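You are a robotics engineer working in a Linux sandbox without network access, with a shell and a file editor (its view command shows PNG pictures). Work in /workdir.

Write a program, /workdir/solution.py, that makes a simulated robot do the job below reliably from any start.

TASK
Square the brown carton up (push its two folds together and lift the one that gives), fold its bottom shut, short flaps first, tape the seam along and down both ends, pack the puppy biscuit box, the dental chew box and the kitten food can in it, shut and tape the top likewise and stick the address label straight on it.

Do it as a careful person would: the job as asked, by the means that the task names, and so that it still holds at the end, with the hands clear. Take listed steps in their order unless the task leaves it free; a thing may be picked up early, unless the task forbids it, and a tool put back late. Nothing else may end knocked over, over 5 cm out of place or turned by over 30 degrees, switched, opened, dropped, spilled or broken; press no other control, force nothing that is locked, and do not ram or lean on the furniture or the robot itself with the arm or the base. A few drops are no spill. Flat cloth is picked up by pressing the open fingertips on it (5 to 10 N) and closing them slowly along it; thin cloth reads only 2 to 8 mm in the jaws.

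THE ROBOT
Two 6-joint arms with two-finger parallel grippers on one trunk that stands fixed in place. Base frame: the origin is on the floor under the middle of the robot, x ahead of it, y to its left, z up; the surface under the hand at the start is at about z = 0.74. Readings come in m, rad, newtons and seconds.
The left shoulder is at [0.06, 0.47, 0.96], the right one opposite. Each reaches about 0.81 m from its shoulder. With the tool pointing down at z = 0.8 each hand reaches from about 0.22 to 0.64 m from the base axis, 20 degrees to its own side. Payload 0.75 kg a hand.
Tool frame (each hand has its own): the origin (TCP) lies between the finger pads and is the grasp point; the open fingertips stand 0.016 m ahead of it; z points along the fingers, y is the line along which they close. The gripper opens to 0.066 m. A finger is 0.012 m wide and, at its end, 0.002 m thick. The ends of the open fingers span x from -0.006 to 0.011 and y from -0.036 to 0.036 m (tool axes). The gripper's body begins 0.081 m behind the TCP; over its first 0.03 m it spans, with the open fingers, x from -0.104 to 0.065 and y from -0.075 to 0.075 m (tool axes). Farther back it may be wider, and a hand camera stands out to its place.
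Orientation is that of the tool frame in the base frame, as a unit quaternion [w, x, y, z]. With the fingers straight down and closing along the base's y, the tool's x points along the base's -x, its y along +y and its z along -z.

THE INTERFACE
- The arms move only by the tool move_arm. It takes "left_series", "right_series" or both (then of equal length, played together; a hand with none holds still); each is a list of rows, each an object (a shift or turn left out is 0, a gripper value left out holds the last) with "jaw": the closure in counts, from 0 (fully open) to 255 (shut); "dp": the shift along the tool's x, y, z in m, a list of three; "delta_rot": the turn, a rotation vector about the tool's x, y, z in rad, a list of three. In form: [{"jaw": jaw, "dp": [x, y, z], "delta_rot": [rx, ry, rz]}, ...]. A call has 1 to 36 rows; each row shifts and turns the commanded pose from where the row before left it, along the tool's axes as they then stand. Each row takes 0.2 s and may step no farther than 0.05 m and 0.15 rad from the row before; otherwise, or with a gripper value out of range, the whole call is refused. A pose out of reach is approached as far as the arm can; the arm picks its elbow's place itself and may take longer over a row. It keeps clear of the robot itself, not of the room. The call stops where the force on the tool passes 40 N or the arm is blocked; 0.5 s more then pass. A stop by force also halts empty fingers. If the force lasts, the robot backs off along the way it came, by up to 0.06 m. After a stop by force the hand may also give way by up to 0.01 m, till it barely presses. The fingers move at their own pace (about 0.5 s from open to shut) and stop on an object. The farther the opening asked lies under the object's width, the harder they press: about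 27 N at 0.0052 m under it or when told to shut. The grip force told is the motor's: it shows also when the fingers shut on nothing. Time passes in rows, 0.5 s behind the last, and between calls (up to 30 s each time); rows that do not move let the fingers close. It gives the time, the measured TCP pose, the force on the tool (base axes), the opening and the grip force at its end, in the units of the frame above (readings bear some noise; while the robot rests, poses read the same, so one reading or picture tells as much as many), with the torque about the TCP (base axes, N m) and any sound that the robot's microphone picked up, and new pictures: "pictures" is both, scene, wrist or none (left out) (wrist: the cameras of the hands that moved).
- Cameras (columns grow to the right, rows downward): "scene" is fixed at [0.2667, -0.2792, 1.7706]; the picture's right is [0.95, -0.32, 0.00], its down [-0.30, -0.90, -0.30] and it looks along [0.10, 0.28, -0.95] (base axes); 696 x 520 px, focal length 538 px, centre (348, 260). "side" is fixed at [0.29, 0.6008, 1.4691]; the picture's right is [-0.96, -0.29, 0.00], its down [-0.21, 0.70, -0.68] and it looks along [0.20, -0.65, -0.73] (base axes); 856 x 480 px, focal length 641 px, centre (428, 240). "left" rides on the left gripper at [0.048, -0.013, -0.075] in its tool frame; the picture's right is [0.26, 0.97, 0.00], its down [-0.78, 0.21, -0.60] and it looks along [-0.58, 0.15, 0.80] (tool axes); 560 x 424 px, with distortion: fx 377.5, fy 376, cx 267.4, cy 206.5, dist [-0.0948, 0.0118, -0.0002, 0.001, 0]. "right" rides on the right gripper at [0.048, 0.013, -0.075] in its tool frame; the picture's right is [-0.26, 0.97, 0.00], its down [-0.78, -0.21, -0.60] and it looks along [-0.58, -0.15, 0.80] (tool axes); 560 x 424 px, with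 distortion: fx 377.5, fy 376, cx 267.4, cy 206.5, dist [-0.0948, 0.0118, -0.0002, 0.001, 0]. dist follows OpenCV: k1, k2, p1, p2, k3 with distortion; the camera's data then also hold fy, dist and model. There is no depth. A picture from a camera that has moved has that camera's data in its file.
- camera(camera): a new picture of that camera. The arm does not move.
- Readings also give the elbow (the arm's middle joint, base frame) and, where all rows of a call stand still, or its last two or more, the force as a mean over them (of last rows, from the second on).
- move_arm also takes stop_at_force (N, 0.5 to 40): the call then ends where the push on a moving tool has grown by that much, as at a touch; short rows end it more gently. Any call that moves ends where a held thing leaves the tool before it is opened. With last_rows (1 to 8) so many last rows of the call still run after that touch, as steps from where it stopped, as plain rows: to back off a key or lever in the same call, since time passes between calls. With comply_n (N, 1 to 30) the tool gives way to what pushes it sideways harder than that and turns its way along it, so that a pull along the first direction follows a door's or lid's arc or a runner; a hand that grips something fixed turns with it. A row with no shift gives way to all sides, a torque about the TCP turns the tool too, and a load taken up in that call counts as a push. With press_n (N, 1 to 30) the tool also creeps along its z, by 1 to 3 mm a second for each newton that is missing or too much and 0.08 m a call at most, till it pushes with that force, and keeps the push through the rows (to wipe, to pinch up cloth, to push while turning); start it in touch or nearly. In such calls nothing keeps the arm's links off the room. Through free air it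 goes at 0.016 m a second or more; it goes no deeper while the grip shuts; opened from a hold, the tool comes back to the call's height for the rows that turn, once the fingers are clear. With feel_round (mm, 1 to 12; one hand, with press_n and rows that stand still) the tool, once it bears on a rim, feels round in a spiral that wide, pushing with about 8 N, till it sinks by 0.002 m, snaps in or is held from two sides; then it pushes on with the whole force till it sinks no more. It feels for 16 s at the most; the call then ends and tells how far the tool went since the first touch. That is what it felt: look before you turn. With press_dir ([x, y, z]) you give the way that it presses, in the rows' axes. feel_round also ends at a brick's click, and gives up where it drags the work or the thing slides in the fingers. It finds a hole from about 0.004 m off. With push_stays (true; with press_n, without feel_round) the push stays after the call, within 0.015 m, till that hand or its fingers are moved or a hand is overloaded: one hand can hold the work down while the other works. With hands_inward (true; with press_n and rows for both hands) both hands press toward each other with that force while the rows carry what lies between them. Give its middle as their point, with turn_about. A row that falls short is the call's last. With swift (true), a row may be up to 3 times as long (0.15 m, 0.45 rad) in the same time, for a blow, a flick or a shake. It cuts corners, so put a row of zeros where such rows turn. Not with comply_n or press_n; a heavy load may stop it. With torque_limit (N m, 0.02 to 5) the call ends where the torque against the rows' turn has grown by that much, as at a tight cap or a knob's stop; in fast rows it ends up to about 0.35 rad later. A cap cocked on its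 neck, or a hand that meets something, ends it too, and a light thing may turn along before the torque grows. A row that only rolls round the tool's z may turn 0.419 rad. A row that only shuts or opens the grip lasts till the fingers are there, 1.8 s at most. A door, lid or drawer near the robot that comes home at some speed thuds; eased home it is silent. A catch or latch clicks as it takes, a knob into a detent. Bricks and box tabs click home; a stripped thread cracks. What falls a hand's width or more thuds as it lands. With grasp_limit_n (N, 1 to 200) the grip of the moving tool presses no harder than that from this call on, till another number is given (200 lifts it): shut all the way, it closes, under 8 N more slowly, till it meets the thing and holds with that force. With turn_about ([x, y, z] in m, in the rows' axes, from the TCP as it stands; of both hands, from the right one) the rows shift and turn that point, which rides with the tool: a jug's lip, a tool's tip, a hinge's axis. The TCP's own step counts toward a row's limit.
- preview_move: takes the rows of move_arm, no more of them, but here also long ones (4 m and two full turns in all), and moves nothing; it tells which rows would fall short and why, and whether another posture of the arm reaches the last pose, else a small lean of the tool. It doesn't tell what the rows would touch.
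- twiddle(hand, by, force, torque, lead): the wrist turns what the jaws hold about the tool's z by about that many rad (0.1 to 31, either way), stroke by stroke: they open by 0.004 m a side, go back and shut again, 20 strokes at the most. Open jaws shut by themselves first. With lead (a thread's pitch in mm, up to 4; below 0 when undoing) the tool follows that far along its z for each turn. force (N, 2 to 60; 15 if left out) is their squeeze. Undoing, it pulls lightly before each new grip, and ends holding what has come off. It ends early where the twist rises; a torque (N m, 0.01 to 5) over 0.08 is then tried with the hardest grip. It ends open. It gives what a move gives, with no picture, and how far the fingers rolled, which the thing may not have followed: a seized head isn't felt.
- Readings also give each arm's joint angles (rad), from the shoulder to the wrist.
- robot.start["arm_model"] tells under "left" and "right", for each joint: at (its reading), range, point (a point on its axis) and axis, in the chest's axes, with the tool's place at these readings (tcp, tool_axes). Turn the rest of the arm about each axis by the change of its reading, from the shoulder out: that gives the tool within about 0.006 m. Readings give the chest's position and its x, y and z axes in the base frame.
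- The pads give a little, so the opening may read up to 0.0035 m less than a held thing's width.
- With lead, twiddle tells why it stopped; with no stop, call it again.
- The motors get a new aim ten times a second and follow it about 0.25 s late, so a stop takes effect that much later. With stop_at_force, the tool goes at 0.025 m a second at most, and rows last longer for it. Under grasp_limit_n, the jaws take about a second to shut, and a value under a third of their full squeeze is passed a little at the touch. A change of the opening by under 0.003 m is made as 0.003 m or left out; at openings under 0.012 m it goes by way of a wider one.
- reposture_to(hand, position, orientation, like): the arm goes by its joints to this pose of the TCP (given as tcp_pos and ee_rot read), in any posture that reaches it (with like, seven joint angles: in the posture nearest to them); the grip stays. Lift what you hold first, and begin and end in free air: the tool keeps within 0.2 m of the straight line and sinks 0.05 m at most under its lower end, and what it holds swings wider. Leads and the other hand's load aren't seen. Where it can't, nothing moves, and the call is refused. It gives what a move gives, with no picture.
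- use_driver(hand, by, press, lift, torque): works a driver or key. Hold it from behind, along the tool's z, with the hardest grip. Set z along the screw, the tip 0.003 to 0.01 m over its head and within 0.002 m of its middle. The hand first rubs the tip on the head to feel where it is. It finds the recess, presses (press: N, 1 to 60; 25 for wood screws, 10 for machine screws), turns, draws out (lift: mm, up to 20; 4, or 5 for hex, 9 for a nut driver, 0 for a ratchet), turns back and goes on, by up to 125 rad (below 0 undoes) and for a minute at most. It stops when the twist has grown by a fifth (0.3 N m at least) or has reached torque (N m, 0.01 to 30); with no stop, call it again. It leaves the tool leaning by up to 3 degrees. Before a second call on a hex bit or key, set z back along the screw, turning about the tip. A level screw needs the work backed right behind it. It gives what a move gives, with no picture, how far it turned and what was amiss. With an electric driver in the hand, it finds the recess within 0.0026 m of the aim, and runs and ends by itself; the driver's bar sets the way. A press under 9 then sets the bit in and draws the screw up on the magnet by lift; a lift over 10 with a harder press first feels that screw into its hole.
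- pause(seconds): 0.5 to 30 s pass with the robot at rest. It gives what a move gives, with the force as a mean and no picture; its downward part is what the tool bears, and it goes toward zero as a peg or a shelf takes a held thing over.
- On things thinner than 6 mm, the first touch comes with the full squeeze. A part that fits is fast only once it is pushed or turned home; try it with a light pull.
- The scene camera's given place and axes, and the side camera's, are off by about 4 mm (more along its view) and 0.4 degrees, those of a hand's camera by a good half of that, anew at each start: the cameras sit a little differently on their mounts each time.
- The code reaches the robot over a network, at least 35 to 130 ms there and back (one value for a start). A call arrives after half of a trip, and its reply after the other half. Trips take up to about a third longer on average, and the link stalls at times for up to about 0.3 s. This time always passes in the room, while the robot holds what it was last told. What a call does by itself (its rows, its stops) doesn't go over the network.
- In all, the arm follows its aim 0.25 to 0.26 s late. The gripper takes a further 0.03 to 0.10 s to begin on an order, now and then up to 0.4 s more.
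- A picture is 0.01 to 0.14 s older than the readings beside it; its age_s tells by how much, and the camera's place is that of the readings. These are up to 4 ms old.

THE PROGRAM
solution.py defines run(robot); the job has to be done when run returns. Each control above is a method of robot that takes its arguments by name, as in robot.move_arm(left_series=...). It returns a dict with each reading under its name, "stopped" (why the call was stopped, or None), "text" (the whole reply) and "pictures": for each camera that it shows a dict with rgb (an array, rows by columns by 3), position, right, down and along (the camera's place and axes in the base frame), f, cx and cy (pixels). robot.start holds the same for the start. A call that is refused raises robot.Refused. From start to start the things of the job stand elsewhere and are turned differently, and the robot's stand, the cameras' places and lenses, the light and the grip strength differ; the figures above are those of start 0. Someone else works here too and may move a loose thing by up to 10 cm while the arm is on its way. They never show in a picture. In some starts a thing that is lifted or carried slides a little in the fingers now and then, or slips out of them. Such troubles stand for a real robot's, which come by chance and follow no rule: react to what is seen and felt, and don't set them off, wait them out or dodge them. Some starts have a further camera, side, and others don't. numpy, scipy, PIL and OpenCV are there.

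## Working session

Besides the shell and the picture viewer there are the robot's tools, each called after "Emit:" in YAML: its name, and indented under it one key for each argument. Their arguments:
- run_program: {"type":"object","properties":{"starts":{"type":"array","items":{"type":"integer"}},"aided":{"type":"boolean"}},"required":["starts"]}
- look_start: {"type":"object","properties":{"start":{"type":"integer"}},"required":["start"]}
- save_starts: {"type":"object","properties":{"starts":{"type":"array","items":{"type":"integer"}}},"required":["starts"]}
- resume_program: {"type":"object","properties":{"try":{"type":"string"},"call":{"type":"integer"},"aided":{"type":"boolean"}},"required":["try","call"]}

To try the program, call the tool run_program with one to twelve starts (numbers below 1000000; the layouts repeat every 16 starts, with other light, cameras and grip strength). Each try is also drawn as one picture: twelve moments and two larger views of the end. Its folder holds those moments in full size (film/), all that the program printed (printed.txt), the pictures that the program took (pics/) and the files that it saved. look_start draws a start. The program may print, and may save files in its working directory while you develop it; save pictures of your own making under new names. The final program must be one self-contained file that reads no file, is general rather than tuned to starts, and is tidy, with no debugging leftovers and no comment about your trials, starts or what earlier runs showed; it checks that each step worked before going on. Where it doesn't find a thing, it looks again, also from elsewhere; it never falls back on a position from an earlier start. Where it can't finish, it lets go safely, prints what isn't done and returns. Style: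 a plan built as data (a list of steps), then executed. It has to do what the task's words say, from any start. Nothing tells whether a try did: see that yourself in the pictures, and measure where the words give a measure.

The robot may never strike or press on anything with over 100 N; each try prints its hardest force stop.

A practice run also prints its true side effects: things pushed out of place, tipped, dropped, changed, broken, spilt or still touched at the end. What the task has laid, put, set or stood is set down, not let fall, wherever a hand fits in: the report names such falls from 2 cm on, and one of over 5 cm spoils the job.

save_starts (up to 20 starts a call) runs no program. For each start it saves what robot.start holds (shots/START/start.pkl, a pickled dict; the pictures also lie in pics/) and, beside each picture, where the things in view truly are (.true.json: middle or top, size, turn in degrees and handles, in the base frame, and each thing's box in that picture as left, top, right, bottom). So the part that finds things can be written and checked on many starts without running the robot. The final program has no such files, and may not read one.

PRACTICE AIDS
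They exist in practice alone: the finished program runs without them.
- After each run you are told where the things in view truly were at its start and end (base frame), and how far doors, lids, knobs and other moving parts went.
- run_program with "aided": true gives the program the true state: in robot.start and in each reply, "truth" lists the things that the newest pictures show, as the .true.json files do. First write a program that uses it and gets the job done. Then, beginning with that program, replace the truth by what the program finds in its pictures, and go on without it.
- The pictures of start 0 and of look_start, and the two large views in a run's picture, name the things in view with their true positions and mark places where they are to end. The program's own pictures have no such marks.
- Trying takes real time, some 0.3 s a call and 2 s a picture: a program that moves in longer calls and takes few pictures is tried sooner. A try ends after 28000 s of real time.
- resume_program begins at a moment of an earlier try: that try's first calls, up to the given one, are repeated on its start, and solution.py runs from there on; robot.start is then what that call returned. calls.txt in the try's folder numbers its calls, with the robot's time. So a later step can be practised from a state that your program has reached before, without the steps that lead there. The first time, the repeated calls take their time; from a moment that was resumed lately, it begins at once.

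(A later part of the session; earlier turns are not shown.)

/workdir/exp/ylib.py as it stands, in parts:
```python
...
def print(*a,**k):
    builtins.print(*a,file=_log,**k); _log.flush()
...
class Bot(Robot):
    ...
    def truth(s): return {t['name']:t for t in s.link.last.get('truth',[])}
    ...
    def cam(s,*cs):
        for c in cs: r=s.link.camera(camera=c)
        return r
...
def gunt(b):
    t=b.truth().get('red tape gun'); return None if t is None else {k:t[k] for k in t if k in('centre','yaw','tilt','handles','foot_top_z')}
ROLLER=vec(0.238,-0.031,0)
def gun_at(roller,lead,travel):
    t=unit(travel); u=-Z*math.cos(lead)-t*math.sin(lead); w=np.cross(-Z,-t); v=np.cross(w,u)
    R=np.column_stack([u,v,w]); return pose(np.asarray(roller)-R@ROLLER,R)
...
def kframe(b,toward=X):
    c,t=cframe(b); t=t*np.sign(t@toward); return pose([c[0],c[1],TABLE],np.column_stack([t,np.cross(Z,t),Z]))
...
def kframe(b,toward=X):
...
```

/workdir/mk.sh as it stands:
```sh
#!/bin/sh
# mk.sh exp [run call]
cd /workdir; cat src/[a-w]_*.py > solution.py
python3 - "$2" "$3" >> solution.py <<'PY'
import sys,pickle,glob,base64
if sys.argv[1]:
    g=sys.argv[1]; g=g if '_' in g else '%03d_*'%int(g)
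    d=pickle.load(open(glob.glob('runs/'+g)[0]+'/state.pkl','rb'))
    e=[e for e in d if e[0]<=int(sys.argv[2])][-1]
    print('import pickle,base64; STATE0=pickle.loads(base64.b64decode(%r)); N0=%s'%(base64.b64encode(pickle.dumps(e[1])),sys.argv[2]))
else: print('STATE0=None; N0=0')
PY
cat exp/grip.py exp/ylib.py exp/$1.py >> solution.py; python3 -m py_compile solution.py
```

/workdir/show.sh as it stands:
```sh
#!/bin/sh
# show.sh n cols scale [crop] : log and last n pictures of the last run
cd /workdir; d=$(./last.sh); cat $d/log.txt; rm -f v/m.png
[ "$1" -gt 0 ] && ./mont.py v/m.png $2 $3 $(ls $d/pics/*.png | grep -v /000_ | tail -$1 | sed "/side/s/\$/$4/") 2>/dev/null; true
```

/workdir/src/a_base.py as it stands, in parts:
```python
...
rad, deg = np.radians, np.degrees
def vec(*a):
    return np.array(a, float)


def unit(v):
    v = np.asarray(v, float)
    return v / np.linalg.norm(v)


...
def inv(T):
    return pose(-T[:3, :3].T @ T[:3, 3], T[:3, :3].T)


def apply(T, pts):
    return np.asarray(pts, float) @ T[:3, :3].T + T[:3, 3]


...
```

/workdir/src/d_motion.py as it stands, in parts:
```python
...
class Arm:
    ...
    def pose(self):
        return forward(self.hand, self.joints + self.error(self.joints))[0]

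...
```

```bash
cd /workdir; cat runs/071_start0/log.txt; ls runs/071_start0 runs/071_start0/pics | head -40; cat exp/e53.py; cat exp/grip.py; cat mont.py last.sh
```

```text
[[ 0.921  0.391  0.     0.399]
 [-0.391  0.921  0.    -0.138]
 [ 0.    -0.     1.     0.74 ]
 [ 0.     0.     0.     1.   ]]
[234] touch t=563.1 C[0.365, -0.218, 0.876] yaw-23.0 tilt90 bbf=90.3 btf=-1.6 bw=90.1 fbf=90.3 lbf=90.0 lw=89.9 rbf=90.0 rw=89.9 
      l tip[ 0.321 -0.092  0.93 ] e[ 2.  4. -2.] r[ 0.7 -0.5  0.2] F[ 1.6  0.3 23.8] w0.066
      r tip[ 0.585 -0.191  1.062] e[-2. -3.  7.] r[ 0.1 -0.7  0.1] F[ 6.7  0.4 -3.9] w0.0218
        {'centre': [0.589, -0.221, 1.022], 'yaw': 155.0, 'tilt': 90, 'foot_top_z': [0.862, 1.182], 'handles': [[0.584, -0.22, 1.117]]} [0.02, 0.04, -0.03]
[235] press t=563.9 C[0.365, -0.218, 0.876] yaw-23.0 tilt90 bbf=90.3 btf=-1.6 bw=90.1 fbf=90.3 lbf=90.0 lw=89.9 rbf=90.0 rw=89.9 
      l tip[ 0.321 -0.092  0.93 ] e[ 2.  4. -2.] r[ 0.7 -0.5  0.2] F[ 1.3  0.3 24.6] w0.066
      r tip[ 0.582 -0.187  1.062] e[-5.  1.  7.] r[ 0.3 -0.3  0.3] F[ 9.2  1.1 -3.5] w0.0218
        {'centre': [0.585, -0.217, 1.022], 'yaw': 156.0, 'tilt': 90, 'foot_top_z': [0.862, 1.182], 'handles': [[0.58, -0.215, 1.117]]} [-0.18, -0.39, 0.07]
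[237] up t=567.1 C[0.365, -0.218, 0.876] yaw-23.0 tilt90 bbf=90.3 btf=-1.6 bw=90.1 fbf=90.3 ftf=2.8 lbf=90.0 lw=89.9 rbf=90.0 
      l tip[ 0.321 -0.092  0.93 ] e[ 2.  4. -2.] r[ 0.7 -0.5  0.2] F[ 1.9 -0.7 23.5] w0.066
      r tip[ 0.575 -0.177  1.114] e[-11.  11.  13.] r[1.2 0.5 1.1] F[-6.1 -1.4 -5.8] w0.0218
        {'centre': [0.579, -0.207, 1.073], 'yaw': 152.0, 'tilt': 91, 'foot_top_z': [0.912, 1.233], 'handles': [[0.574, -0.206, 1.168]]} [0.1, -0.03, -0.02]
[239] corner t=569.1 C[0.365, -0.218, 0.876] yaw-23.0 tilt90 bbf=90.3 btf=-1.6 bw=90.1 fbf=90.3 ftf=2.8 lbf=90.0 lw=89.9 rbf=90.0 
      l tip[ 0.321 -0.092  0.93 ] e[ 2.  4. -2.] r[ 0.7 -0.5  0.2] F[ 1.1  0.1 23.7] w0.066
      r tip[ 0.564 -0.177  1.115] e[-8.  6. -1.] r[0.1 1.3 1. ] F[ 6.7  1.2 -3.1] w0.0218
        {'centre': [0.57, -0.207, 1.076], 'yaw': 159.0, 'tilt': 90, 'foot_top_z': [0.919, 1.233], 'handles': [[0.559, -0.203, 1.171]]} [0.08, 0.14, 0.04]
[240] top t=571.1 C[0.365, -0.218, 0.876] yaw-23.0 tilt90 bbf=90.3 btf=-1.6 bw=90.1 fbf=90.3 ftf=2.8 lbf=90.0 lw=89.9 rbf=90.0 
      l tip[ 0.321 -0.092  0.93 ] e[ 2.  4. -2.] r[ 0.7 -0.5  0.2] F[ 1.3 -0.1 24.5] w0.066
      r tip[ 0.55  -0.179  1.114] e[ 0. -5. -8.] r[-1.1  0.4  0.3] F[ 6.2  0.8 -1.8] w0.0218
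        {'centre': [0.559, -0.211, 1.076], 'yaw': -45.0, 'tilt': 89, 'foot_top_z': [0.921, 1.232], 'handles': [[0.541, -0.203, 1.169]]} [0.11, 0.06, 0.03]
   TXT 241 heard: rip
[241] along t=575.0 C[0.365, -0.218, 0.876] yaw-23.0 tilt90 bbf=90.3 btf=-1.6 bw=90.1 fbf=90.3 ftf=2.8 lbf=90.1 lw=89.9 rbf=90.1 
      l tip[ 0.321 -0.092  0.93 ] e[ 2.  4. -2.] r[ 0.7 -0.5  0.2] F[ 2.  -0.9 23.1] w0.066
      r tip[ 0.494 -0.158  1.122] e[ 0. -9. -0.] r[-0.9 -0.6 -0.1] F[3.1 0.7 0.5] w0.0221
        {'centre': [0.502, -0.192, 1.084], 'yaw': -82.0, 'tilt': 86, 'foot_top_z': [0.927, 1.242], 'handles': [[0.485, -0.179, 1.177]]} [0.08, 0.02, -0.06]
   TXT 243 heard: snap
[243] along t=580.7 C[0.365, -0.218, 0.876] yaw-22.0 tilt90 bbf=90.3 btf=-1.6 bw=90.1 fbf=90.3 ftf=2.8 lbf=90.1 lw=89.9 rbf=90.1 
      l tip[ 0.321 -0.092  0.93 ] e[ 2.  4. -2.] r[ 0.7 -0.5  0.2] F[ 2.5  0.  24.4] w0.066
      r tip[ 0.401 -0.116  1.121] e[-0. -6. -2.] r[-0.6 -0.4  0.2] F[3.2 0.6 3.9] w0.0218
        {'centre': [0.408, -0.151, 1.083], 'yaw': -101.0, 'tilt': 85, 'foot_top_z': [0.927, 1.24], 'handles': [[0.394, -0.136, 1.176]]} [0.02, 0.16, 0.04]
runs/071_start0:
calls.txt
film
film.png
log.txt
pics
printed.txt
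solution.py
state.pkl

runs/071_start0/pics:
291_side.json
291_side.png
295_side.json
295_side.png
298_side.json
298_side.png
300_side.json
300_side.png
304_side.json
304_side.png
306_side.json
306_side.png
307_scene.json
307_scene.png
def main(b):
    K=kframe(b); print(K)
    def at(s,a,r=0.062,out=0.0,x=0.0):
        t=rad(50); d=unit(vec(0.5 if s>0 else 0,-s,0)); R=aim(-Z*math.cos(t)+d*math.sin(t),x=-Z)
        a=rad(a); d=Z*math.cos(a)-s*Y*math.sin(a); m=Z*math.sin(a)+s*Y*math.cos(a)
        return K@tip(vec(x,s*0.087,0.187)+r*d+m*(0.004+out),R)
    def push(a,F): return {h:-F*K[:3,:3]@(Z*math.sin(rad(a))+s*Y*math.cos(rad(a))) for h,s in zip(HANDS,(1,-1))}
    b.go(left=up(b.left.goal,0,0.04,0.03))
    jgo(b,'',right=at(-1,35,out=0.03),left=at(1,35,out=0.03))
    for a,f in ((40,0),(55,2),(70,4),(82,5),(90,7)): b.go(f'a{a}',right=at(-1,a),left=at(1,a),speed=0.006,push=push(a,f))
    b.wait(8)
    b.go(left=[at(1,a) for a in (75,60,45,30)],push={'left':0*Z,'right':-12*Z},speed=0.008); b.tell('left off')
    K=kframe(b); print(K)
    def hold(z,y=0.0,x=-0.09): return K@tip([x,y,z],aim(X-Z,x=Z))
    b.go(left=up(b.left.goal,0,0.02,0.06))
    jgo(b,'over',left=hold(0.29,0.012),jaws={'left':0.066})
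    b.go('on',left=hold(0.24,0.012),speed=0.008)
    for z,f in ((0.225,2),(0.21,5),(0.192,7),(0.192,20)): b.go(f'{z}',left=hold(z,0.012*(z-0.192)/0.048+0.003),push={'left':-f*Z},speed=0.004)
    b.go('right off',right=up(b.right.goal,0,-0.01,0.03),push={'right':0*Z},speed=0.008); b.go(right=up(b.right.goal,0,-0.2,0.08))
    b.cam('left','scene')
    g=getgun(b); print(b.right.pose)
def box_pts(x,y,z,step=0.01):
    g=[np.linspace(a,b,max(2,int(math.ceil((b-a)/step))+1)) for a,b in (x,y,z)]
    P=np.stack(np.meshgrid(*g,indexing='ij'),-1); m=np.ones(P.shape[:3],bool); m[1:-1,1:-1,1:-1]=False
    return P[m]
def finger_pts(w):
    P=[]
    for z in np.arange(0.016,-0.076,-0.005):
        hx=min(0.003+(0.016-z)*0.32,0.023); t=min(0.002+(0.016-z)*0.37,0.025)
        for s in (1,-1): P+=[(x,s*(w/2+y),z) for x in (-hx,0,hx) for y in (0,t)]
    return np.array(P)
def body_pts(h):
    s=-0.013 if h=='left' else 0.013
    return np.vstack([box_pts((-0.035,0.022),(-0.075,0.075),(-0.098,-0.073)),box_pts((0.02,0.062),(s-0.012,s+0.012),(-0.09,-0.068)),
      box_pts((-0.04,0.02),(-0.022,0.022),(-0.135,-0.098)),box_pts((-0.105,-0.04),(-0.027,0.027),(-0.14,-0.097)),box_pts((-0.032,0.032),(-0.032,0.032),(-0.215,-0.135))])
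BODY={h:body_pts(h) for h in HANDS}
def arm_pts(h,T,w=0.0,q=None,fingers=True):
    P=[apply(T,BODY[h])]
    if fingers: P.append(apply(T,finger_pts(w)))
    if q is not None:
        _,e,wr=forward(h,q); R=aim(wr-e,x=[0.01,0.02,1]); P.append(apply(pose(wr,R),box_pts((-0.035,0.035),(-0.035,0.035),(-0.3,0.0),0.025)))
    return np.vstack(P)
def best_q(h,T):
    c=[q for q in postures(h,T) if slack(q)>0.03 and q[4]>0]
    return c[0] if c else None
def stand_gap(P):
    e=np.column_stack([P[:,0]-0.172,P[:,2]-0.833])
    return e.max(1).min()
#!/usr/bin/env python3
"""mont.py out.png cols scale files... : labelled contact sheet"""
import sys,os
from PIL import Image, ImageDraw
out,cols,sc=sys.argv[1],int(sys.argv[2]),float(sys.argv[3]); fs=sys.argv[4:]
ims=[]
for f in fs:
    crop=None
    if '@' in f: f,c=f.split('@'); crop=tuple(map(int,c.split(',')))
    im=Image.open(f).convert('RGB')
    if crop: im=im.crop(crop)
    im=im.resize((int(im.width*sc),int(im.height*sc)),Image.LANCZOS)
    d=ImageDraw.Draw(im); d.rectangle((0,0,150,12),fill='black'); d.text((2,0),f.split('/')[-3][-9:]+' '+os.path.basename(f)[:-4] if f.count('/')>1 else os.path.basename(f),fill='yellow'); ims.append(im)
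w=max(i.width for i in ims); h=max(i.height for i in ims); rows=(len(ims)+cols-1)//cols
W=Image.new('RGB',(w*cols,h*rows))
for k,i in enumerate(ims): W.paste(i,((k%cols)*w,(k//cols)*h))
W.save(out)
#!/bin/sh
ls -d /workdir/runs/* | sort | tail -1
```

View /workdir/start0/pics/000_scene.png

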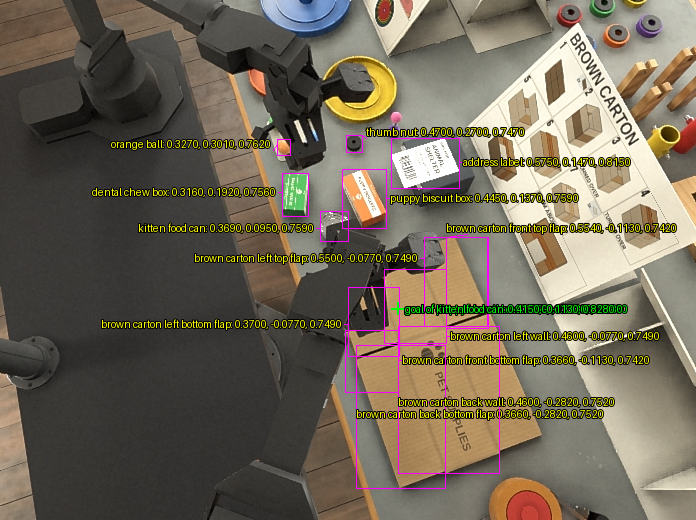

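```bash
cd /workdir; d=runs/071_start0/pics; ./mont.py v/m.png 3 2.2 $(for n in 291 295 298 300 304 306; do echo $d/${n}_side.png@300,110,510,330; done); cat runs/071_start0/printed.txt | head -40; ls v
```

```text
card.png
m.png
sc0.png
sc1.png
```

View /workdir/v/m.png

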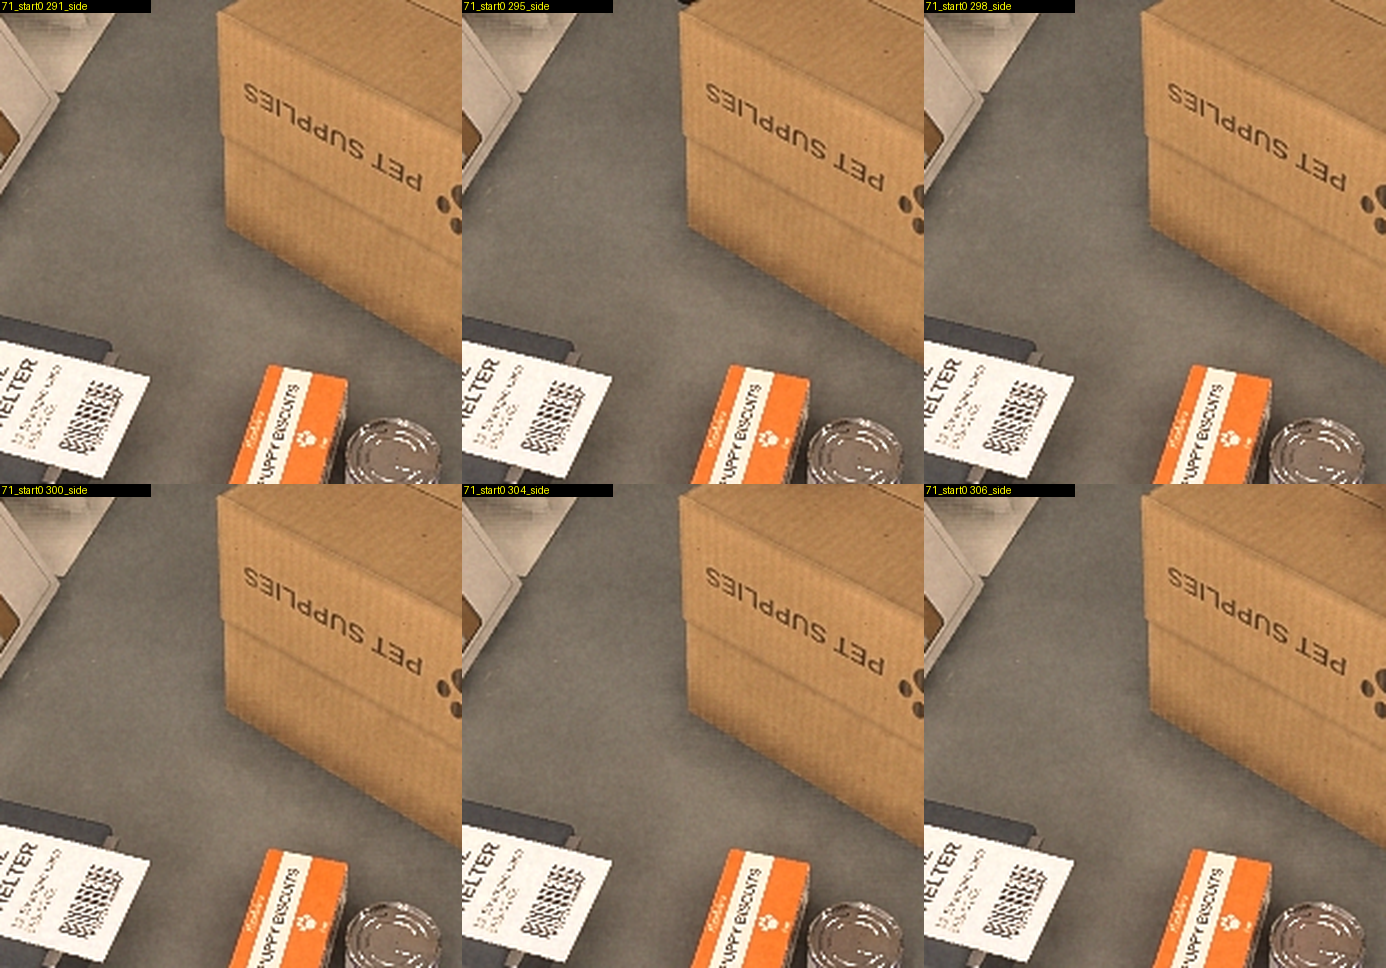

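```bash
cd /workdir; d=runs/071_start0/pics; ./mont.py v/m.png 3 2.0 $(for n in 291 295 298 300 304 306; do echo $d/${n}_side.png@340,0,570,180; done)
```

```text
(no output)
```

View /workdir/v/m.png

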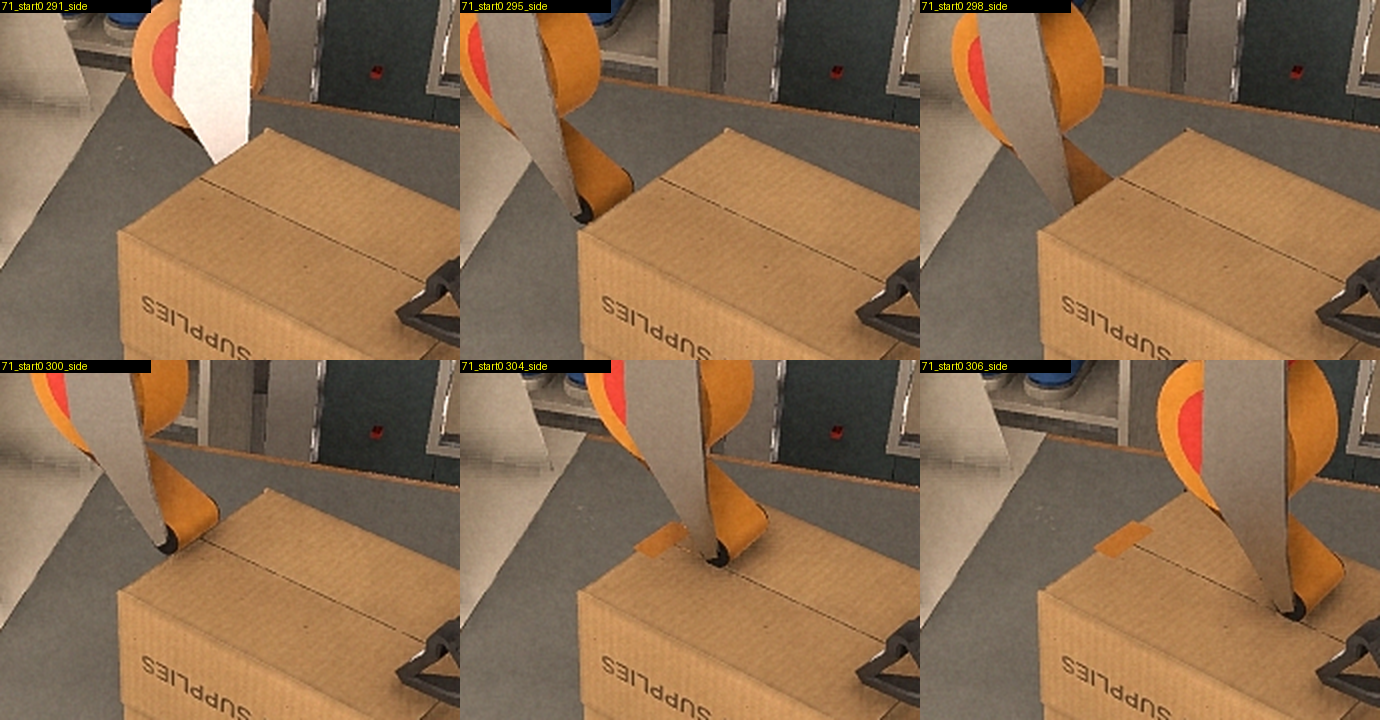

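```bash
cd /workdir; cat >> exp/ylib.py <<'EOF'
def gunsetup(b):
    K=kframe(b); t=-K[:3,0]; R=K[:3,:3]
    if 'H' not in b.mem:
        u=unit([0,0.326,-0.945]); G=pose([0.529,-0.401,1.048],np.column_stack([u,X,np.cross(u,X)]))
        b.mem['H']=inv(G)@b.right.pose; b.mem['K']=K
    H=b.mem['H']; K=b.mem['K']; t=-K[:3,0]; R=K[:3,:3]
    b.right.touch=apply(inv(H),ROLLER); b.right.load=(0.45,apply(inv(H),[0.12,0.02,0]))
    g=lambda x,z,l,y=0: gun_at(apply(K,[x,y,z]),rad(l),t)@H
    def go(x,z,l,f,speed=0.004,y=0):
        b.go(right=g(x,z,l,y),push={'right':R@vec(*f)},speed=speed,turn=0.04); gt=gunt(b)
        s=''
        if gt:
            h=apply(inv(K),gt['handles'][0]); c=apply(inv(K),gt['centre']); s=f'h{h} c{c}'
        print(f"[{b.link.n}] x{x} z{z} l{l} f{f} roller{apply(inv(K)@b.right.pose@inv(H),ROLLER)} F{R.T@b.right.force} {s}", {n:t.get('centre') for n,t in b.truth().items() if ('tape' in n or 'strip' in n) and n!='red tape gun'} or '')
    return K,g,go
EOF
cat > exp/e55.py <<'EOF'
def main(b):
    K,g,go=gunsetup(b)
    b.go(right=g(0.175,0.22,0),speed=0.012,turn=0.06)
    b.go(right=g(0.11,0.215,30),speed=0.012,turn=0.06); b.cam('side')
    go(0.11,0.2015,30,(0,0,0)); go(0.11,0.2015,30,(0,0,-8))
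    for i,x in enumerate((0.10,0.09,0.08,0.07,0.06,0.05,0.04,0.03)):
        go(x,0.2015,30,(0,0,-8))
        if i%2: b.cam('side')
    for l in (20,10,0,-10,-20,-30,-40):
        go(0.03,0.2015,l,(0,0,-8))
        if l in (0,-20,-40): b.cam('side')
    go(0.03,0.23,-40,(0,0,0)); b.cam('side')
EOF
./mk.sh e55 70 230
```

```text
(no output)
```

Emit:
resume_program:
  try: "runs/070_start0"
  call: 231
  aided: true

```text
start 0: the program ran to its end; ended at 598 s after 30 calls; force stops 0; side effects: wj carton back bottom is still touched; wj carton front bottom is still touched; wj gun is still touched; picture: runs/072_start0/film.png
truly, at the start (base frame, m): brown carton middle [0.46, -0.113, 0.742], turned -90.0 degrees; puppy biscuit box middle [0.445, 0.137, 0.759], turned -86.0 degrees; brown carton inside top [0.415, -0.113, 0.828], turned -90.0 degrees; dental chew box middle [0.316, 0.192, 0.756], turned 68.0 degrees; kitten food can middle [0.369, 0.095, 0.759], turned -88.0 degrees; address label middle [0.575, 0.147, 0.815], turned -90.0 degrees; brown carton left bottom flap middle [0.37, -0.077, 0.749], turned to 0.0 degrees (shut 90.0, open 0.0); brown carton front bottom flap middle [0.366, -0.113, 0.742], turned to 0.0 degrees (shut 90.0, open 0.0); brown carton left wall middle [0.46, -0.077, 0.749], turned to 2.0 degrees (shut 90.0, open 0.0); orange ball middle [0.327, 0.301, 0.762], turned -90.0 degrees; brown carton back bottom flap middle [0.366, -0.282, 0.752], turned to 0.0 degrees (shut 90.0, open 0.0); blue ball middle [0.389, 0.301, 0.762], turned -90.0 degrees; brown carton back wall middle [0.46, -0.282, 0.752], turned to 178.0 degrees (shut 90.0, open 0.0); brown carton left top flap middle [0.55, -0.077,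 0.749], turned to 0.0 degrees (shut 90.0, open 0.0); brown carton front top flap middle [0.554, -0.113, 0.742], turned to 0.0 degrees (shut 90.0, open 0.0); thumb nut middle [0.47, 0.27, 0.747], turned -90.0 degrees
truly, at the end (base frame, m): brown carton middle [0.365, -0.218, 0.876], turned -22.0 degrees; puppy biscuit box middle [0.434, 0.099, 0.759], turned -87.0 degrees; brown carton inside top [0.399, -0.138, 0.921], turned -22.0 degrees; dental chew box middle [0.316, 0.192, 0.756], turned 68.0 degrees; kitten food can middle [0.369, 0.095, 0.759], turned -88.0 degrees; address label middle [0.575, 0.147, 0.815], turned -90.0 degrees; brown carton left bottom flap middle [0.326, -0.108, 0.923], turned to 90.1 degrees (shut 90.0, open 0.0); brown carton left wall middle [0.286, -0.091, 0.876], turned to 89.9 degrees (shut 90.0, open 0.0); red tape gun middle [0.548, -0.205, 1.053], turned 157.0 degrees; brown carton back bottom flap middle [0.416, -0.098, 0.927], turned to 90.3 degrees (shut 90.0, open 0.0); brown carton front bottom flap middle [0.382, -0.178, 0.927], turned to 90.3 degrees (shut 90.0, open 0.0); brown carton back wall middle [0.432, -0.058, 0.876], turned to 90.1 degrees (shut 90.0, open 0.0); brown carton left top flap middle [0.286, -0.091, 0.786], turned to -0.0 degrees (shut 90.0, open 0.0); brown carton right bottom flap middle [0.471, -0.168, 0.923], turned to 90.0 degrees (shut 90.0, open 0.0); brown carton back top flap middle [0.433, -0.057, 0.783], turned to -1.6 degrees (shut 90.0, open 0.0); brown carton front top flap middle [0.366, -0.216, 0.783], turned to 2.7 degrees (shut 90.0, open 0.0)
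truly, parts that move: brown carton left bottom flap turns from 90 (shut) to 0 (open) degrees: 0 at the start, 0 to 90.1 on the way, 90.1 at the end; brown carton front bottom flap turns from 90 (shut) to 0 (open) degrees: 0 at the start, 0 to 90.3 on the way, 90.3 at the end; brown carton left wall turns from 90 (shut) to 0 (open) degrees: 2 at the start, 2 to 89.9 on the way, 89.9 at the end; brown carton back bottom flap turns from 90 (shut) to 0 (open) degrees: 0 at the start, 0 to 90.3 on the way, 90.3 at the end; brown carton back wall turns from 90 (shut) to 0 (open) degrees: 178 at the start, 90.1 to 178 on the way, 90.1 at the end; brown carton left top flap turns from 90 (shut) to 0 (open) degrees: 0 at the start, 0 to 0 on the way, -0 at the end; brown carton front top flap turns from 90 (shut) to 0 (open) degrees: 0 at the start, 0 to 2.8 on the way, 2.7 at the end; brown carton right bottom flap turns from 90 (shut) to 0 (open) degrees: 90 at the start, 90 to 90 on the way, 90 at the end
```

```bash
cd /workdir; ./show.sh 9 3 2.0 @340,0,570,180
```

```text
[235] x0.11 z0.2015 l30 f(0, 0, 0) roller[ 0.109 -0.001  0.205] F[ 0.215  1.286 -2.2  ] h[ 0.02  -0.     0.426] c[0.081 0.001 0.353] 
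   TXT 236 heard: rip
[236] x0.11 z0.2015 l30 f(0, 0, -8) roller[ 0.107 -0.001  0.2  ] F[-0.232  1.314  8.8  ] h[0.017 0.001 0.42 ] c[ 0.079 -0.     0.348] 
   TXT 237 heard: rip
[237] x0.1 z0.2015 l30 f(0, 0, -8) roller[ 0.098 -0.008  0.199] F[2.884 2.419 0.7  ] h[ 0.009 -0.004  0.421] c[ 0.071 -0.006  0.348] 
[238] x0.09 z0.2015 l30 f(0, 0, -8) roller[ 0.088 -0.008  0.199] F[2.739 2.249 1.1  ] h[-0.001 -0.004  0.421] c[ 0.061 -0.006  0.348] 
   TXT 240 heard: rip
[240] x0.08 z0.2015 l30 f(0, 0, -8) roller[ 0.078 -0.008  0.199] F[2.281 2.815 1.3  ] h[-0.01  -0.003  0.421] c[ 0.052 -0.005  0.348] 
[241] x0.07 z0.2015 l30 f(0, 0, -8) roller[ 0.07  -0.008  0.2  ] F[2.452 2.67  1.1  ] h[-0.019 -0.004  0.421] c[ 0.043 -0.006  0.348] 
   TXT 243 heard: rip
[243] x0.06 z0.2015 l30 f(0, 0, -8) roller[ 0.059 -0.009  0.2  ] F[2.507 3.563 1.8  ] h[-0.029 -0.004  0.421] c[ 0.033 -0.006  0.348] 
[244] x0.05 z0.2015 l30 f(0, 0, -8) roller[ 0.049 -0.009  0.199] F[1.952 2.567 1.8  ] h[-0.04  -0.004  0.421] c[ 0.022 -0.006  0.348] 
[246] x0.04 z0.2015 l30 f(0, 0, -8) roller[ 0.039 -0.008  0.199] F[2.254 2.369 1.7  ] h[-0.049 -0.003  0.421] c[ 0.013 -0.005  0.348] 
   TXT 247 heard: rip
[247] x0.03 z0.2015 l30 f(0, 0, -8) roller[ 0.03  -0.008  0.199] F[2.452 2.67  0.9  ] h[-0.058 -0.003  0.421] c[ 0.003 -0.005  0.348] 
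[249] x0.03 z0.2015 l20 f(0, 0, -8) roller[ 0.031 -0.003  0.199] F[-1.034 -2.938  0.7  ] h[-0.02   0.001  0.432] c[ 0.03  -0.001  0.351] 
[250] x0.03 z0.2015 l10 f(0, 0, -8) roller[ 0.032 -0.004  0.199] F[-0.03  -1.208 -0.5  ] h[0.023 0.001 0.438] c[ 0.056 -0.002  0.349] 
[251] x0.03 z0.2015 l0 f(0, 0, -8) roller[ 0.033 -0.004  0.199] F[-2.7   -2.341 -0.2  ] h[0.066 0.001 0.436] c[ 0.084 -0.003  0.343] 
[253] x0.03 z0.2015 l-10 f(0, 0, -8) roller[ 0.036 -0.004  0.198] F[-2.125 -3.183 -0.8  ] h[ 0.109 -0.001  0.426] c[ 0.109 -0.004  0.331] 
[254] x0.03 z0.2015 l-20 f(0, 0, -8) roller[ 0.036 -0.004  0.197] F[-3.291 -2.483 -0.6  ] h[ 0.148 -0.     0.409] c[ 0.132 -0.004  0.316] 
[256] x0.03 z0.2015 l-30 f(0, 0, -8) roller[ 0.035 -0.005  0.195] F[-3.598 -3.809 -2.3  ] h[ 0.183 -0.001  0.385] c[ 0.15  -0.005  0.296] 
[257] x0.03 z0.2015 l-40 f(0, 0, -8) roller[ 0.036 -0.006  0.192] F[-3.972 -1.903 -1.5  ] h[ 0.214 -0.     0.355] c[ 0.165 -0.005  0.274] 
[259] x0.03 z0.23 l-40 f(0, 0, 0) roller[ 0.032 -0.005  0.233] F[ 0.541  0.773 -6.   ] h[ 0.21  -0.004  0.395] c[ 0.162 -0.004  0.312] 
```

View /workdir/v/m.png

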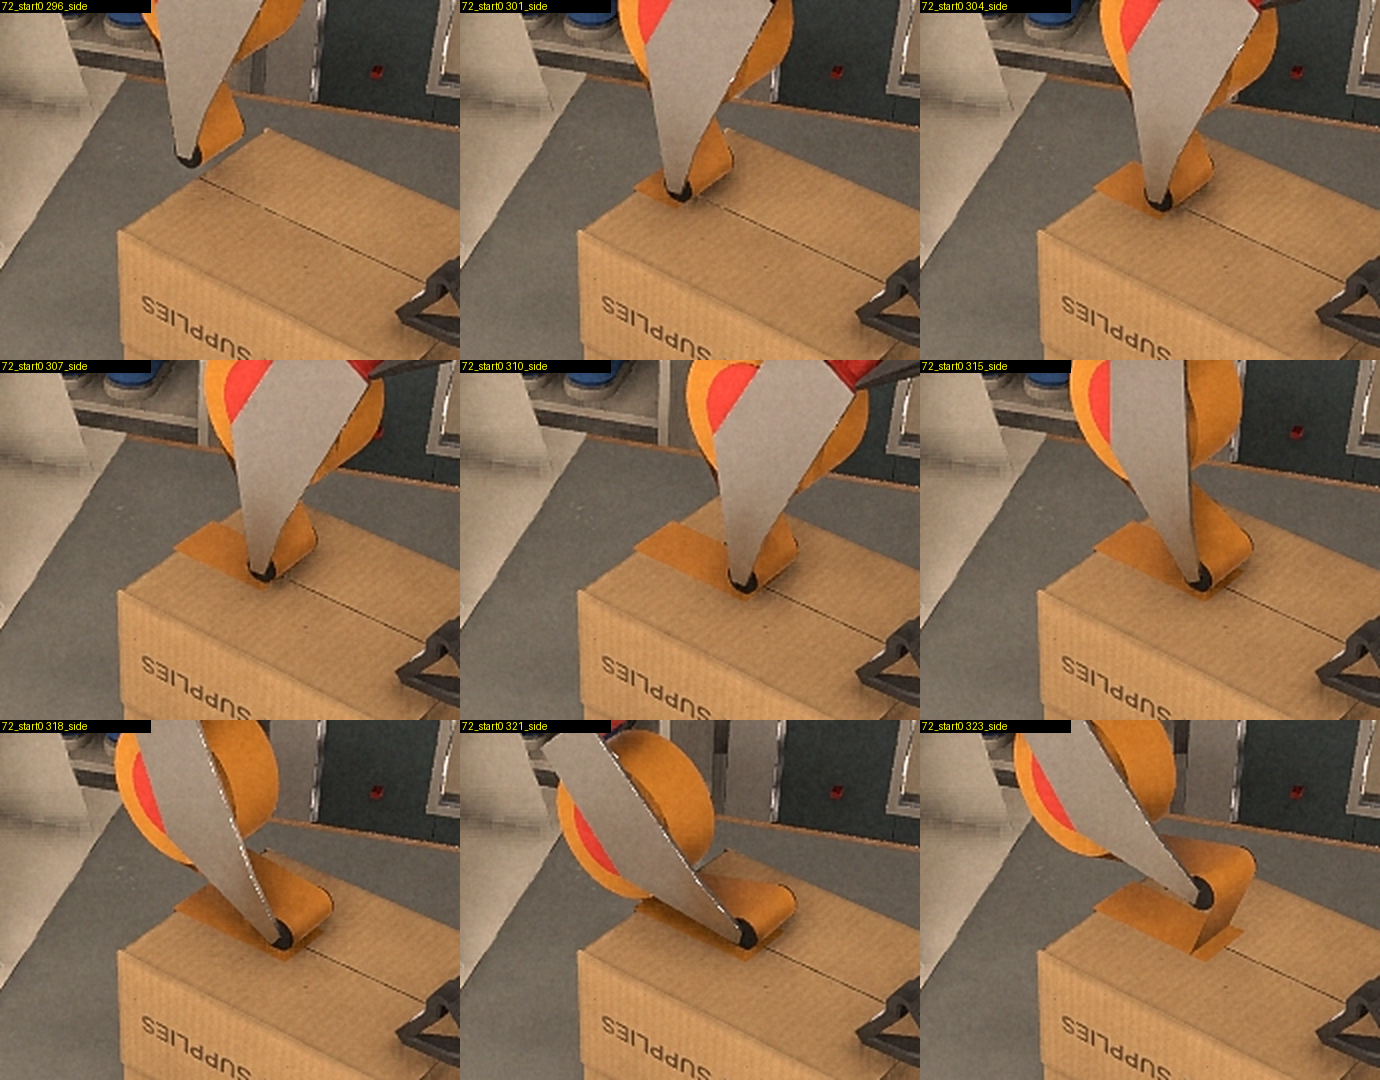

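```bash
cd /workdir; cat > exp/e56.py <<'EOF'
def main(b):
    K,g,go=gunsetup(b)
    b.go(right=g(0.175,0.14,-8),speed=0.012,turn=0.06)
    go(0.1365,0.14,-8,(0,0,0)); go(0.1365,0.14,-8,(-5,0,0))
    for z in (0.15,0.16,0.17,0.18,0.189): go(0.1365,z,-8,(-5,0,0))
    b.cam('side')
    for a in (25,50,70,90):
        c,s=math.cos(rad(a)),math.sin(rad(a)); go(round(0.124+0.0125*c,4),round(0.189+0.0125*s,4),-8+a*0.3,(round(-5*c,1),0,round(-7*s,1)))
        if a in (50,90): b.cam('side')
    for i,x in enumerate((0.114,0.104,0.09,0.07,0.05,0.03)):
        go(x,0.2015,min(30,22+4*i),(0,0,-8))
        if i%2: b.cam('side')
EOF
./mk.sh e56 70 230
```

```text
(no output)
```

Emit:
resume_program:
  try: "runs/070_start0"
  call: 231
  aided: true

```text
start 0: the program ran to its end; ended at 590 s after 25 calls; force stops 0; side effects: wj carton back bottom is still touched; wj carton front bottom is still touched; wj gun is still touched; picture: runs/073_start0/film.png
truly, at the start (base frame, m): brown carton middle [0.46, -0.113, 0.742], turned -90.0 degrees; puppy biscuit box middle [0.445, 0.137, 0.759], turned -86.0 degrees; brown carton inside top [0.415, -0.113, 0.828], turned -90.0 degrees; dental chew box middle [0.316, 0.192, 0.756], turned 68.0 degrees; kitten food can middle [0.369, 0.095, 0.759], turned -88.0 degrees; address label middle [0.575, 0.147, 0.815], turned -90.0 degrees; brown carton left bottom flap middle [0.37, -0.077, 0.749], turned to 0.0 degrees (shut 90.0, open 0.0); brown carton front bottom flap middle [0.366, -0.113, 0.742], turned to 0.0 degrees (shut 90.0, open 0.0); brown carton left wall middle [0.46, -0.077, 0.749], turned to 2.0 degrees (shut 90.0, open 0.0); orange ball middle [0.327, 0.301, 0.762], turned -90.0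 degrees; brown carton back bottom flap middle [0.366, -0.282, 0.752], turned to 0.0 degrees (shut 90.0, open 0.0); blue ball middle [0.389, 0.301, 0.762], turned -90.0 degrees; brown carton back wall middle [0.46, -0.282, 0.752], turned to 178.0 degrees (shut 90.0, open 0.0); brown carton left top flap middle [0.55, -0.077, 0.749], turned to 0.0 degrees (shut 90.0, open 0.0); brown carton front top flap middle [0.554, -0.113, 0.742], turned to 0.0 degrees (shut 90.0, open 0.0); thumb nut middle [0.47, 0.27, 0.747], turned -90.0 degrees
truly, at the end (base frame, m): brown carton middle [0.365, -0.218, 0.876], turned -22.0 degrees; puppy biscuit box middle [0.434, 0.099, 0.759], turned -87.0 degrees; brown carton inside top [0.399, -0.138, 0.921], turned -22.0 degrees; dental chew box middle [0.316, 0.192, 0.756], turned 68.0 degrees; kitten food can middle [0.369, 0.095, 0.759], turned -88.0 degrees; address label middle [0.575, 0.147, 0.815], turned -90.0 degrees; brown carton left bottom flap middle [0.326, -0.108, 0.923], turned to 90.0 degrees (shut 90.0, open 0.0); brown carton left wall middle [0.286, -0.091, 0.876], turned to 89.9 degrees (shut 90.0, open 0.0); red tape gun middle [0.4, -0.143, 1.087], turned -22.0 degrees; brown carton back bottom flap middle [0.415, -0.098, 0.927], turned to 90.3 degrees (shut 90.0, open 0.0); brown carton front bottom flap middle [0.382, -0.178, 0.927], turned to 90.3 degrees (shut 90.0, open 0.0); brown carton back wall middle [0.432, -0.058, 0.876], turned to 90.1 degrees (shut 90.0, open 0.0); brown carton left top flap middle [0.286, -0.091, 0.786], turned to -0.0 degrees (shut 90.0, open 0.0); brown carton right bottom flap middle [0.471, -0.168, 0.923], turned to 90.0 degrees (shut 90.0, open 0.0); brown carton back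 top flap middle [0.432, -0.057, 0.783], turned to -1.6 degrees (shut 90.0, open 0.0); brown carton front top flap middle [0.366, -0.216, 0.783], turned to 2.7 degrees (shut 90.0, open 0.0)
truly, parts that move: brown carton left bottom flap turns from 90 (shut) to 0 (open) degrees: 0 at the start, 0 to 90 on the way, 90 at the end; brown carton front bottom flap turns from 90 (shut) to 0 (open) degrees: 0 at the start, 0 to 90.3 on the way, 90.3 at the end; brown carton left wall turns from 90 (shut) to 0 (open) degrees: 2 at the start, 2 to 89.9 on the way, 89.9 at the end; brown carton back bottom flap turns from 90 (shut) to 0 (open) degrees: 0 at the start, 0 to 90.3 on the way, 90.3 at the end; brown carton back wall turns from 90 (shut) to 0 (open) degrees: 178 at the start, 90.1 to 178 on the way, 90.1 at the end; brown carton left top flap turns from 90 (shut) to 0 (open) degrees: 0 at the start, 0 to 0 on the way, -0 at the end; brown carton front top flap turns from 90 (shut) to 0 (open) degrees: 0 at the start, 0 to 2.8 on the way, 2.7 at the end; brown carton right bottom flap turns from 90 (shut) to 0 (open) degrees: 90 at the start, 90 to 90 on the way, 90 at the end
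```

```bash
cd /workdir; ./show.sh 6 3 2.0 @340,0,570,180
```

```text
[233] x0.1365 z0.14 l-8 f(0, 0, 0) roller[ 0.139 -0.003  0.146] F[ 6.142  2.933 -3.8  ] h[ 0.202 -0.003  0.377] c[ 0.208 -0.003  0.282] 
   TXT 234 heard: rip
[234] x0.1365 z0.14 l-8 f(-5, 0, 0) roller[0.129 0.    0.147] F[ 7.144  3.901 -4.3  ] h[0.193 0.    0.376] c[0.201 0.    0.281] 
[235] x0.1365 z0.15 l-8 f(-5, 0, 0) roller[0.126 0.001 0.158] F[ 2.968  0.174 -6.1  ] h[0.192 0.001 0.387] c[0.2   0.002 0.292] 
[236] x0.1365 z0.16 l-8 f(-5, 0, 0) roller[0.125 0.002 0.167] F[ 3.493 -0.038 -7.3  ] h[0.192 0.001 0.397] c[0.199 0.002 0.302] 
[237] x0.1365 z0.17 l-8 f(-5, 0, 0) roller[0.125 0.003 0.182] F[ 2.045 -0.979 -6.7  ] h[0.191 0.002 0.41 ] c[0.199 0.002 0.316] 
[238] x0.1365 z0.18 l-8 f(-5, 0, 0) roller[0.122 0.005 0.194] F[-0.268 -1.417 -4.7  ] h[0.189 0.003 0.422] c[0.196 0.005 0.327] 
[239] x0.1365 z0.189 l-8 f(-5, 0, 0) roller[0.116 0.006 0.199] F[-4.806 -3.778 -5.7  ] h[0.186 0.006 0.427] c[0.192 0.008 0.332] 
[241] x0.1353 z0.1943 l-0.5 f(-4.5, 0, -3.0) roller[0.118 0.001 0.197] F[ 5.885  4.562 -1.9  ] h[0.157 0.003 0.431] c[0.175 0.004 0.338] 
[242] x0.132 z0.1986 l7.0 f(-3.2, 0, -5.4) roller[ 0.119 -0.003  0.196] F[ 4.887  4.356 -2.2  ] h[0.128 0.    0.432] c[0.157 0.    0.342] 
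[244] x0.1283 z0.2007 l13.0 f(-1.7, 0, -6.6) roller[ 0.12  -0.005  0.194] F[ 4.449  3.083 -1.6  ] h[ 0.103 -0.001  0.431] c[ 0.142 -0.001  0.344] 
[245] x0.124 z0.2015 l19.0 f(-0.0, 0, -7.0) roller[ 0.122 -0.009  0.193] F[ 4.357  3.044 -1.9  ] h[ 0.078 -0.005  0.426] c[ 0.127 -0.004  0.344] 
[247] x0.114 z0.2015 l22 f(0, 0, -8) roller[ 0.12  -0.014  0.194] F[ 6.273  2.88  -1.4  ] h[ 0.062 -0.008  0.424] c[ 0.116 -0.009  0.345] 
   TXT 248 heard: rip
[248] x0.104 z0.2015 l26 f(0, 0, -8) roller[ 0.1   -0.008  0.199] F[3.372 3.061 0.6  ] h[ 0.027 -0.005  0.423] c[ 0.086 -0.004  0.349] 
   TXT 250 heard: rip
[250] x0.09 z0.2015 l30 f(0, 0, -8) roller[ 0.087 -0.008  0.197] F[1.952 2.567 1.3  ] h[-0.002 -0.005  0.417] c[ 0.063 -0.004  0.347] 
   TXT 251 heard: rip
[251] x0.07 z0.2015 l30 f(0, 0, -8) roller[ 0.068 -0.008  0.198] F[2.817 2.065 0.7  ] h[-0.022 -0.005  0.417] c[ 0.043 -0.005  0.347] 
   TXT 253 heard: rip
[253] x0.05 z0.2015 l30 f(0, 0, -8) roller[ 0.048 -0.008  0.197] F[1.927 2.882 1.1  ] h[-0.042 -0.005  0.417] c[ 0.022 -0.004  0.347] 
   TXT 254 heard: rip
[254] x0.03 z0.2015 l30 f(0, 0, -8) roller[ 0.029 -0.008  0.197] F[2.332 2.185 0.6  ] h[-0.062 -0.005  0.417] c[ 0.003 -0.004  0.347] 
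```

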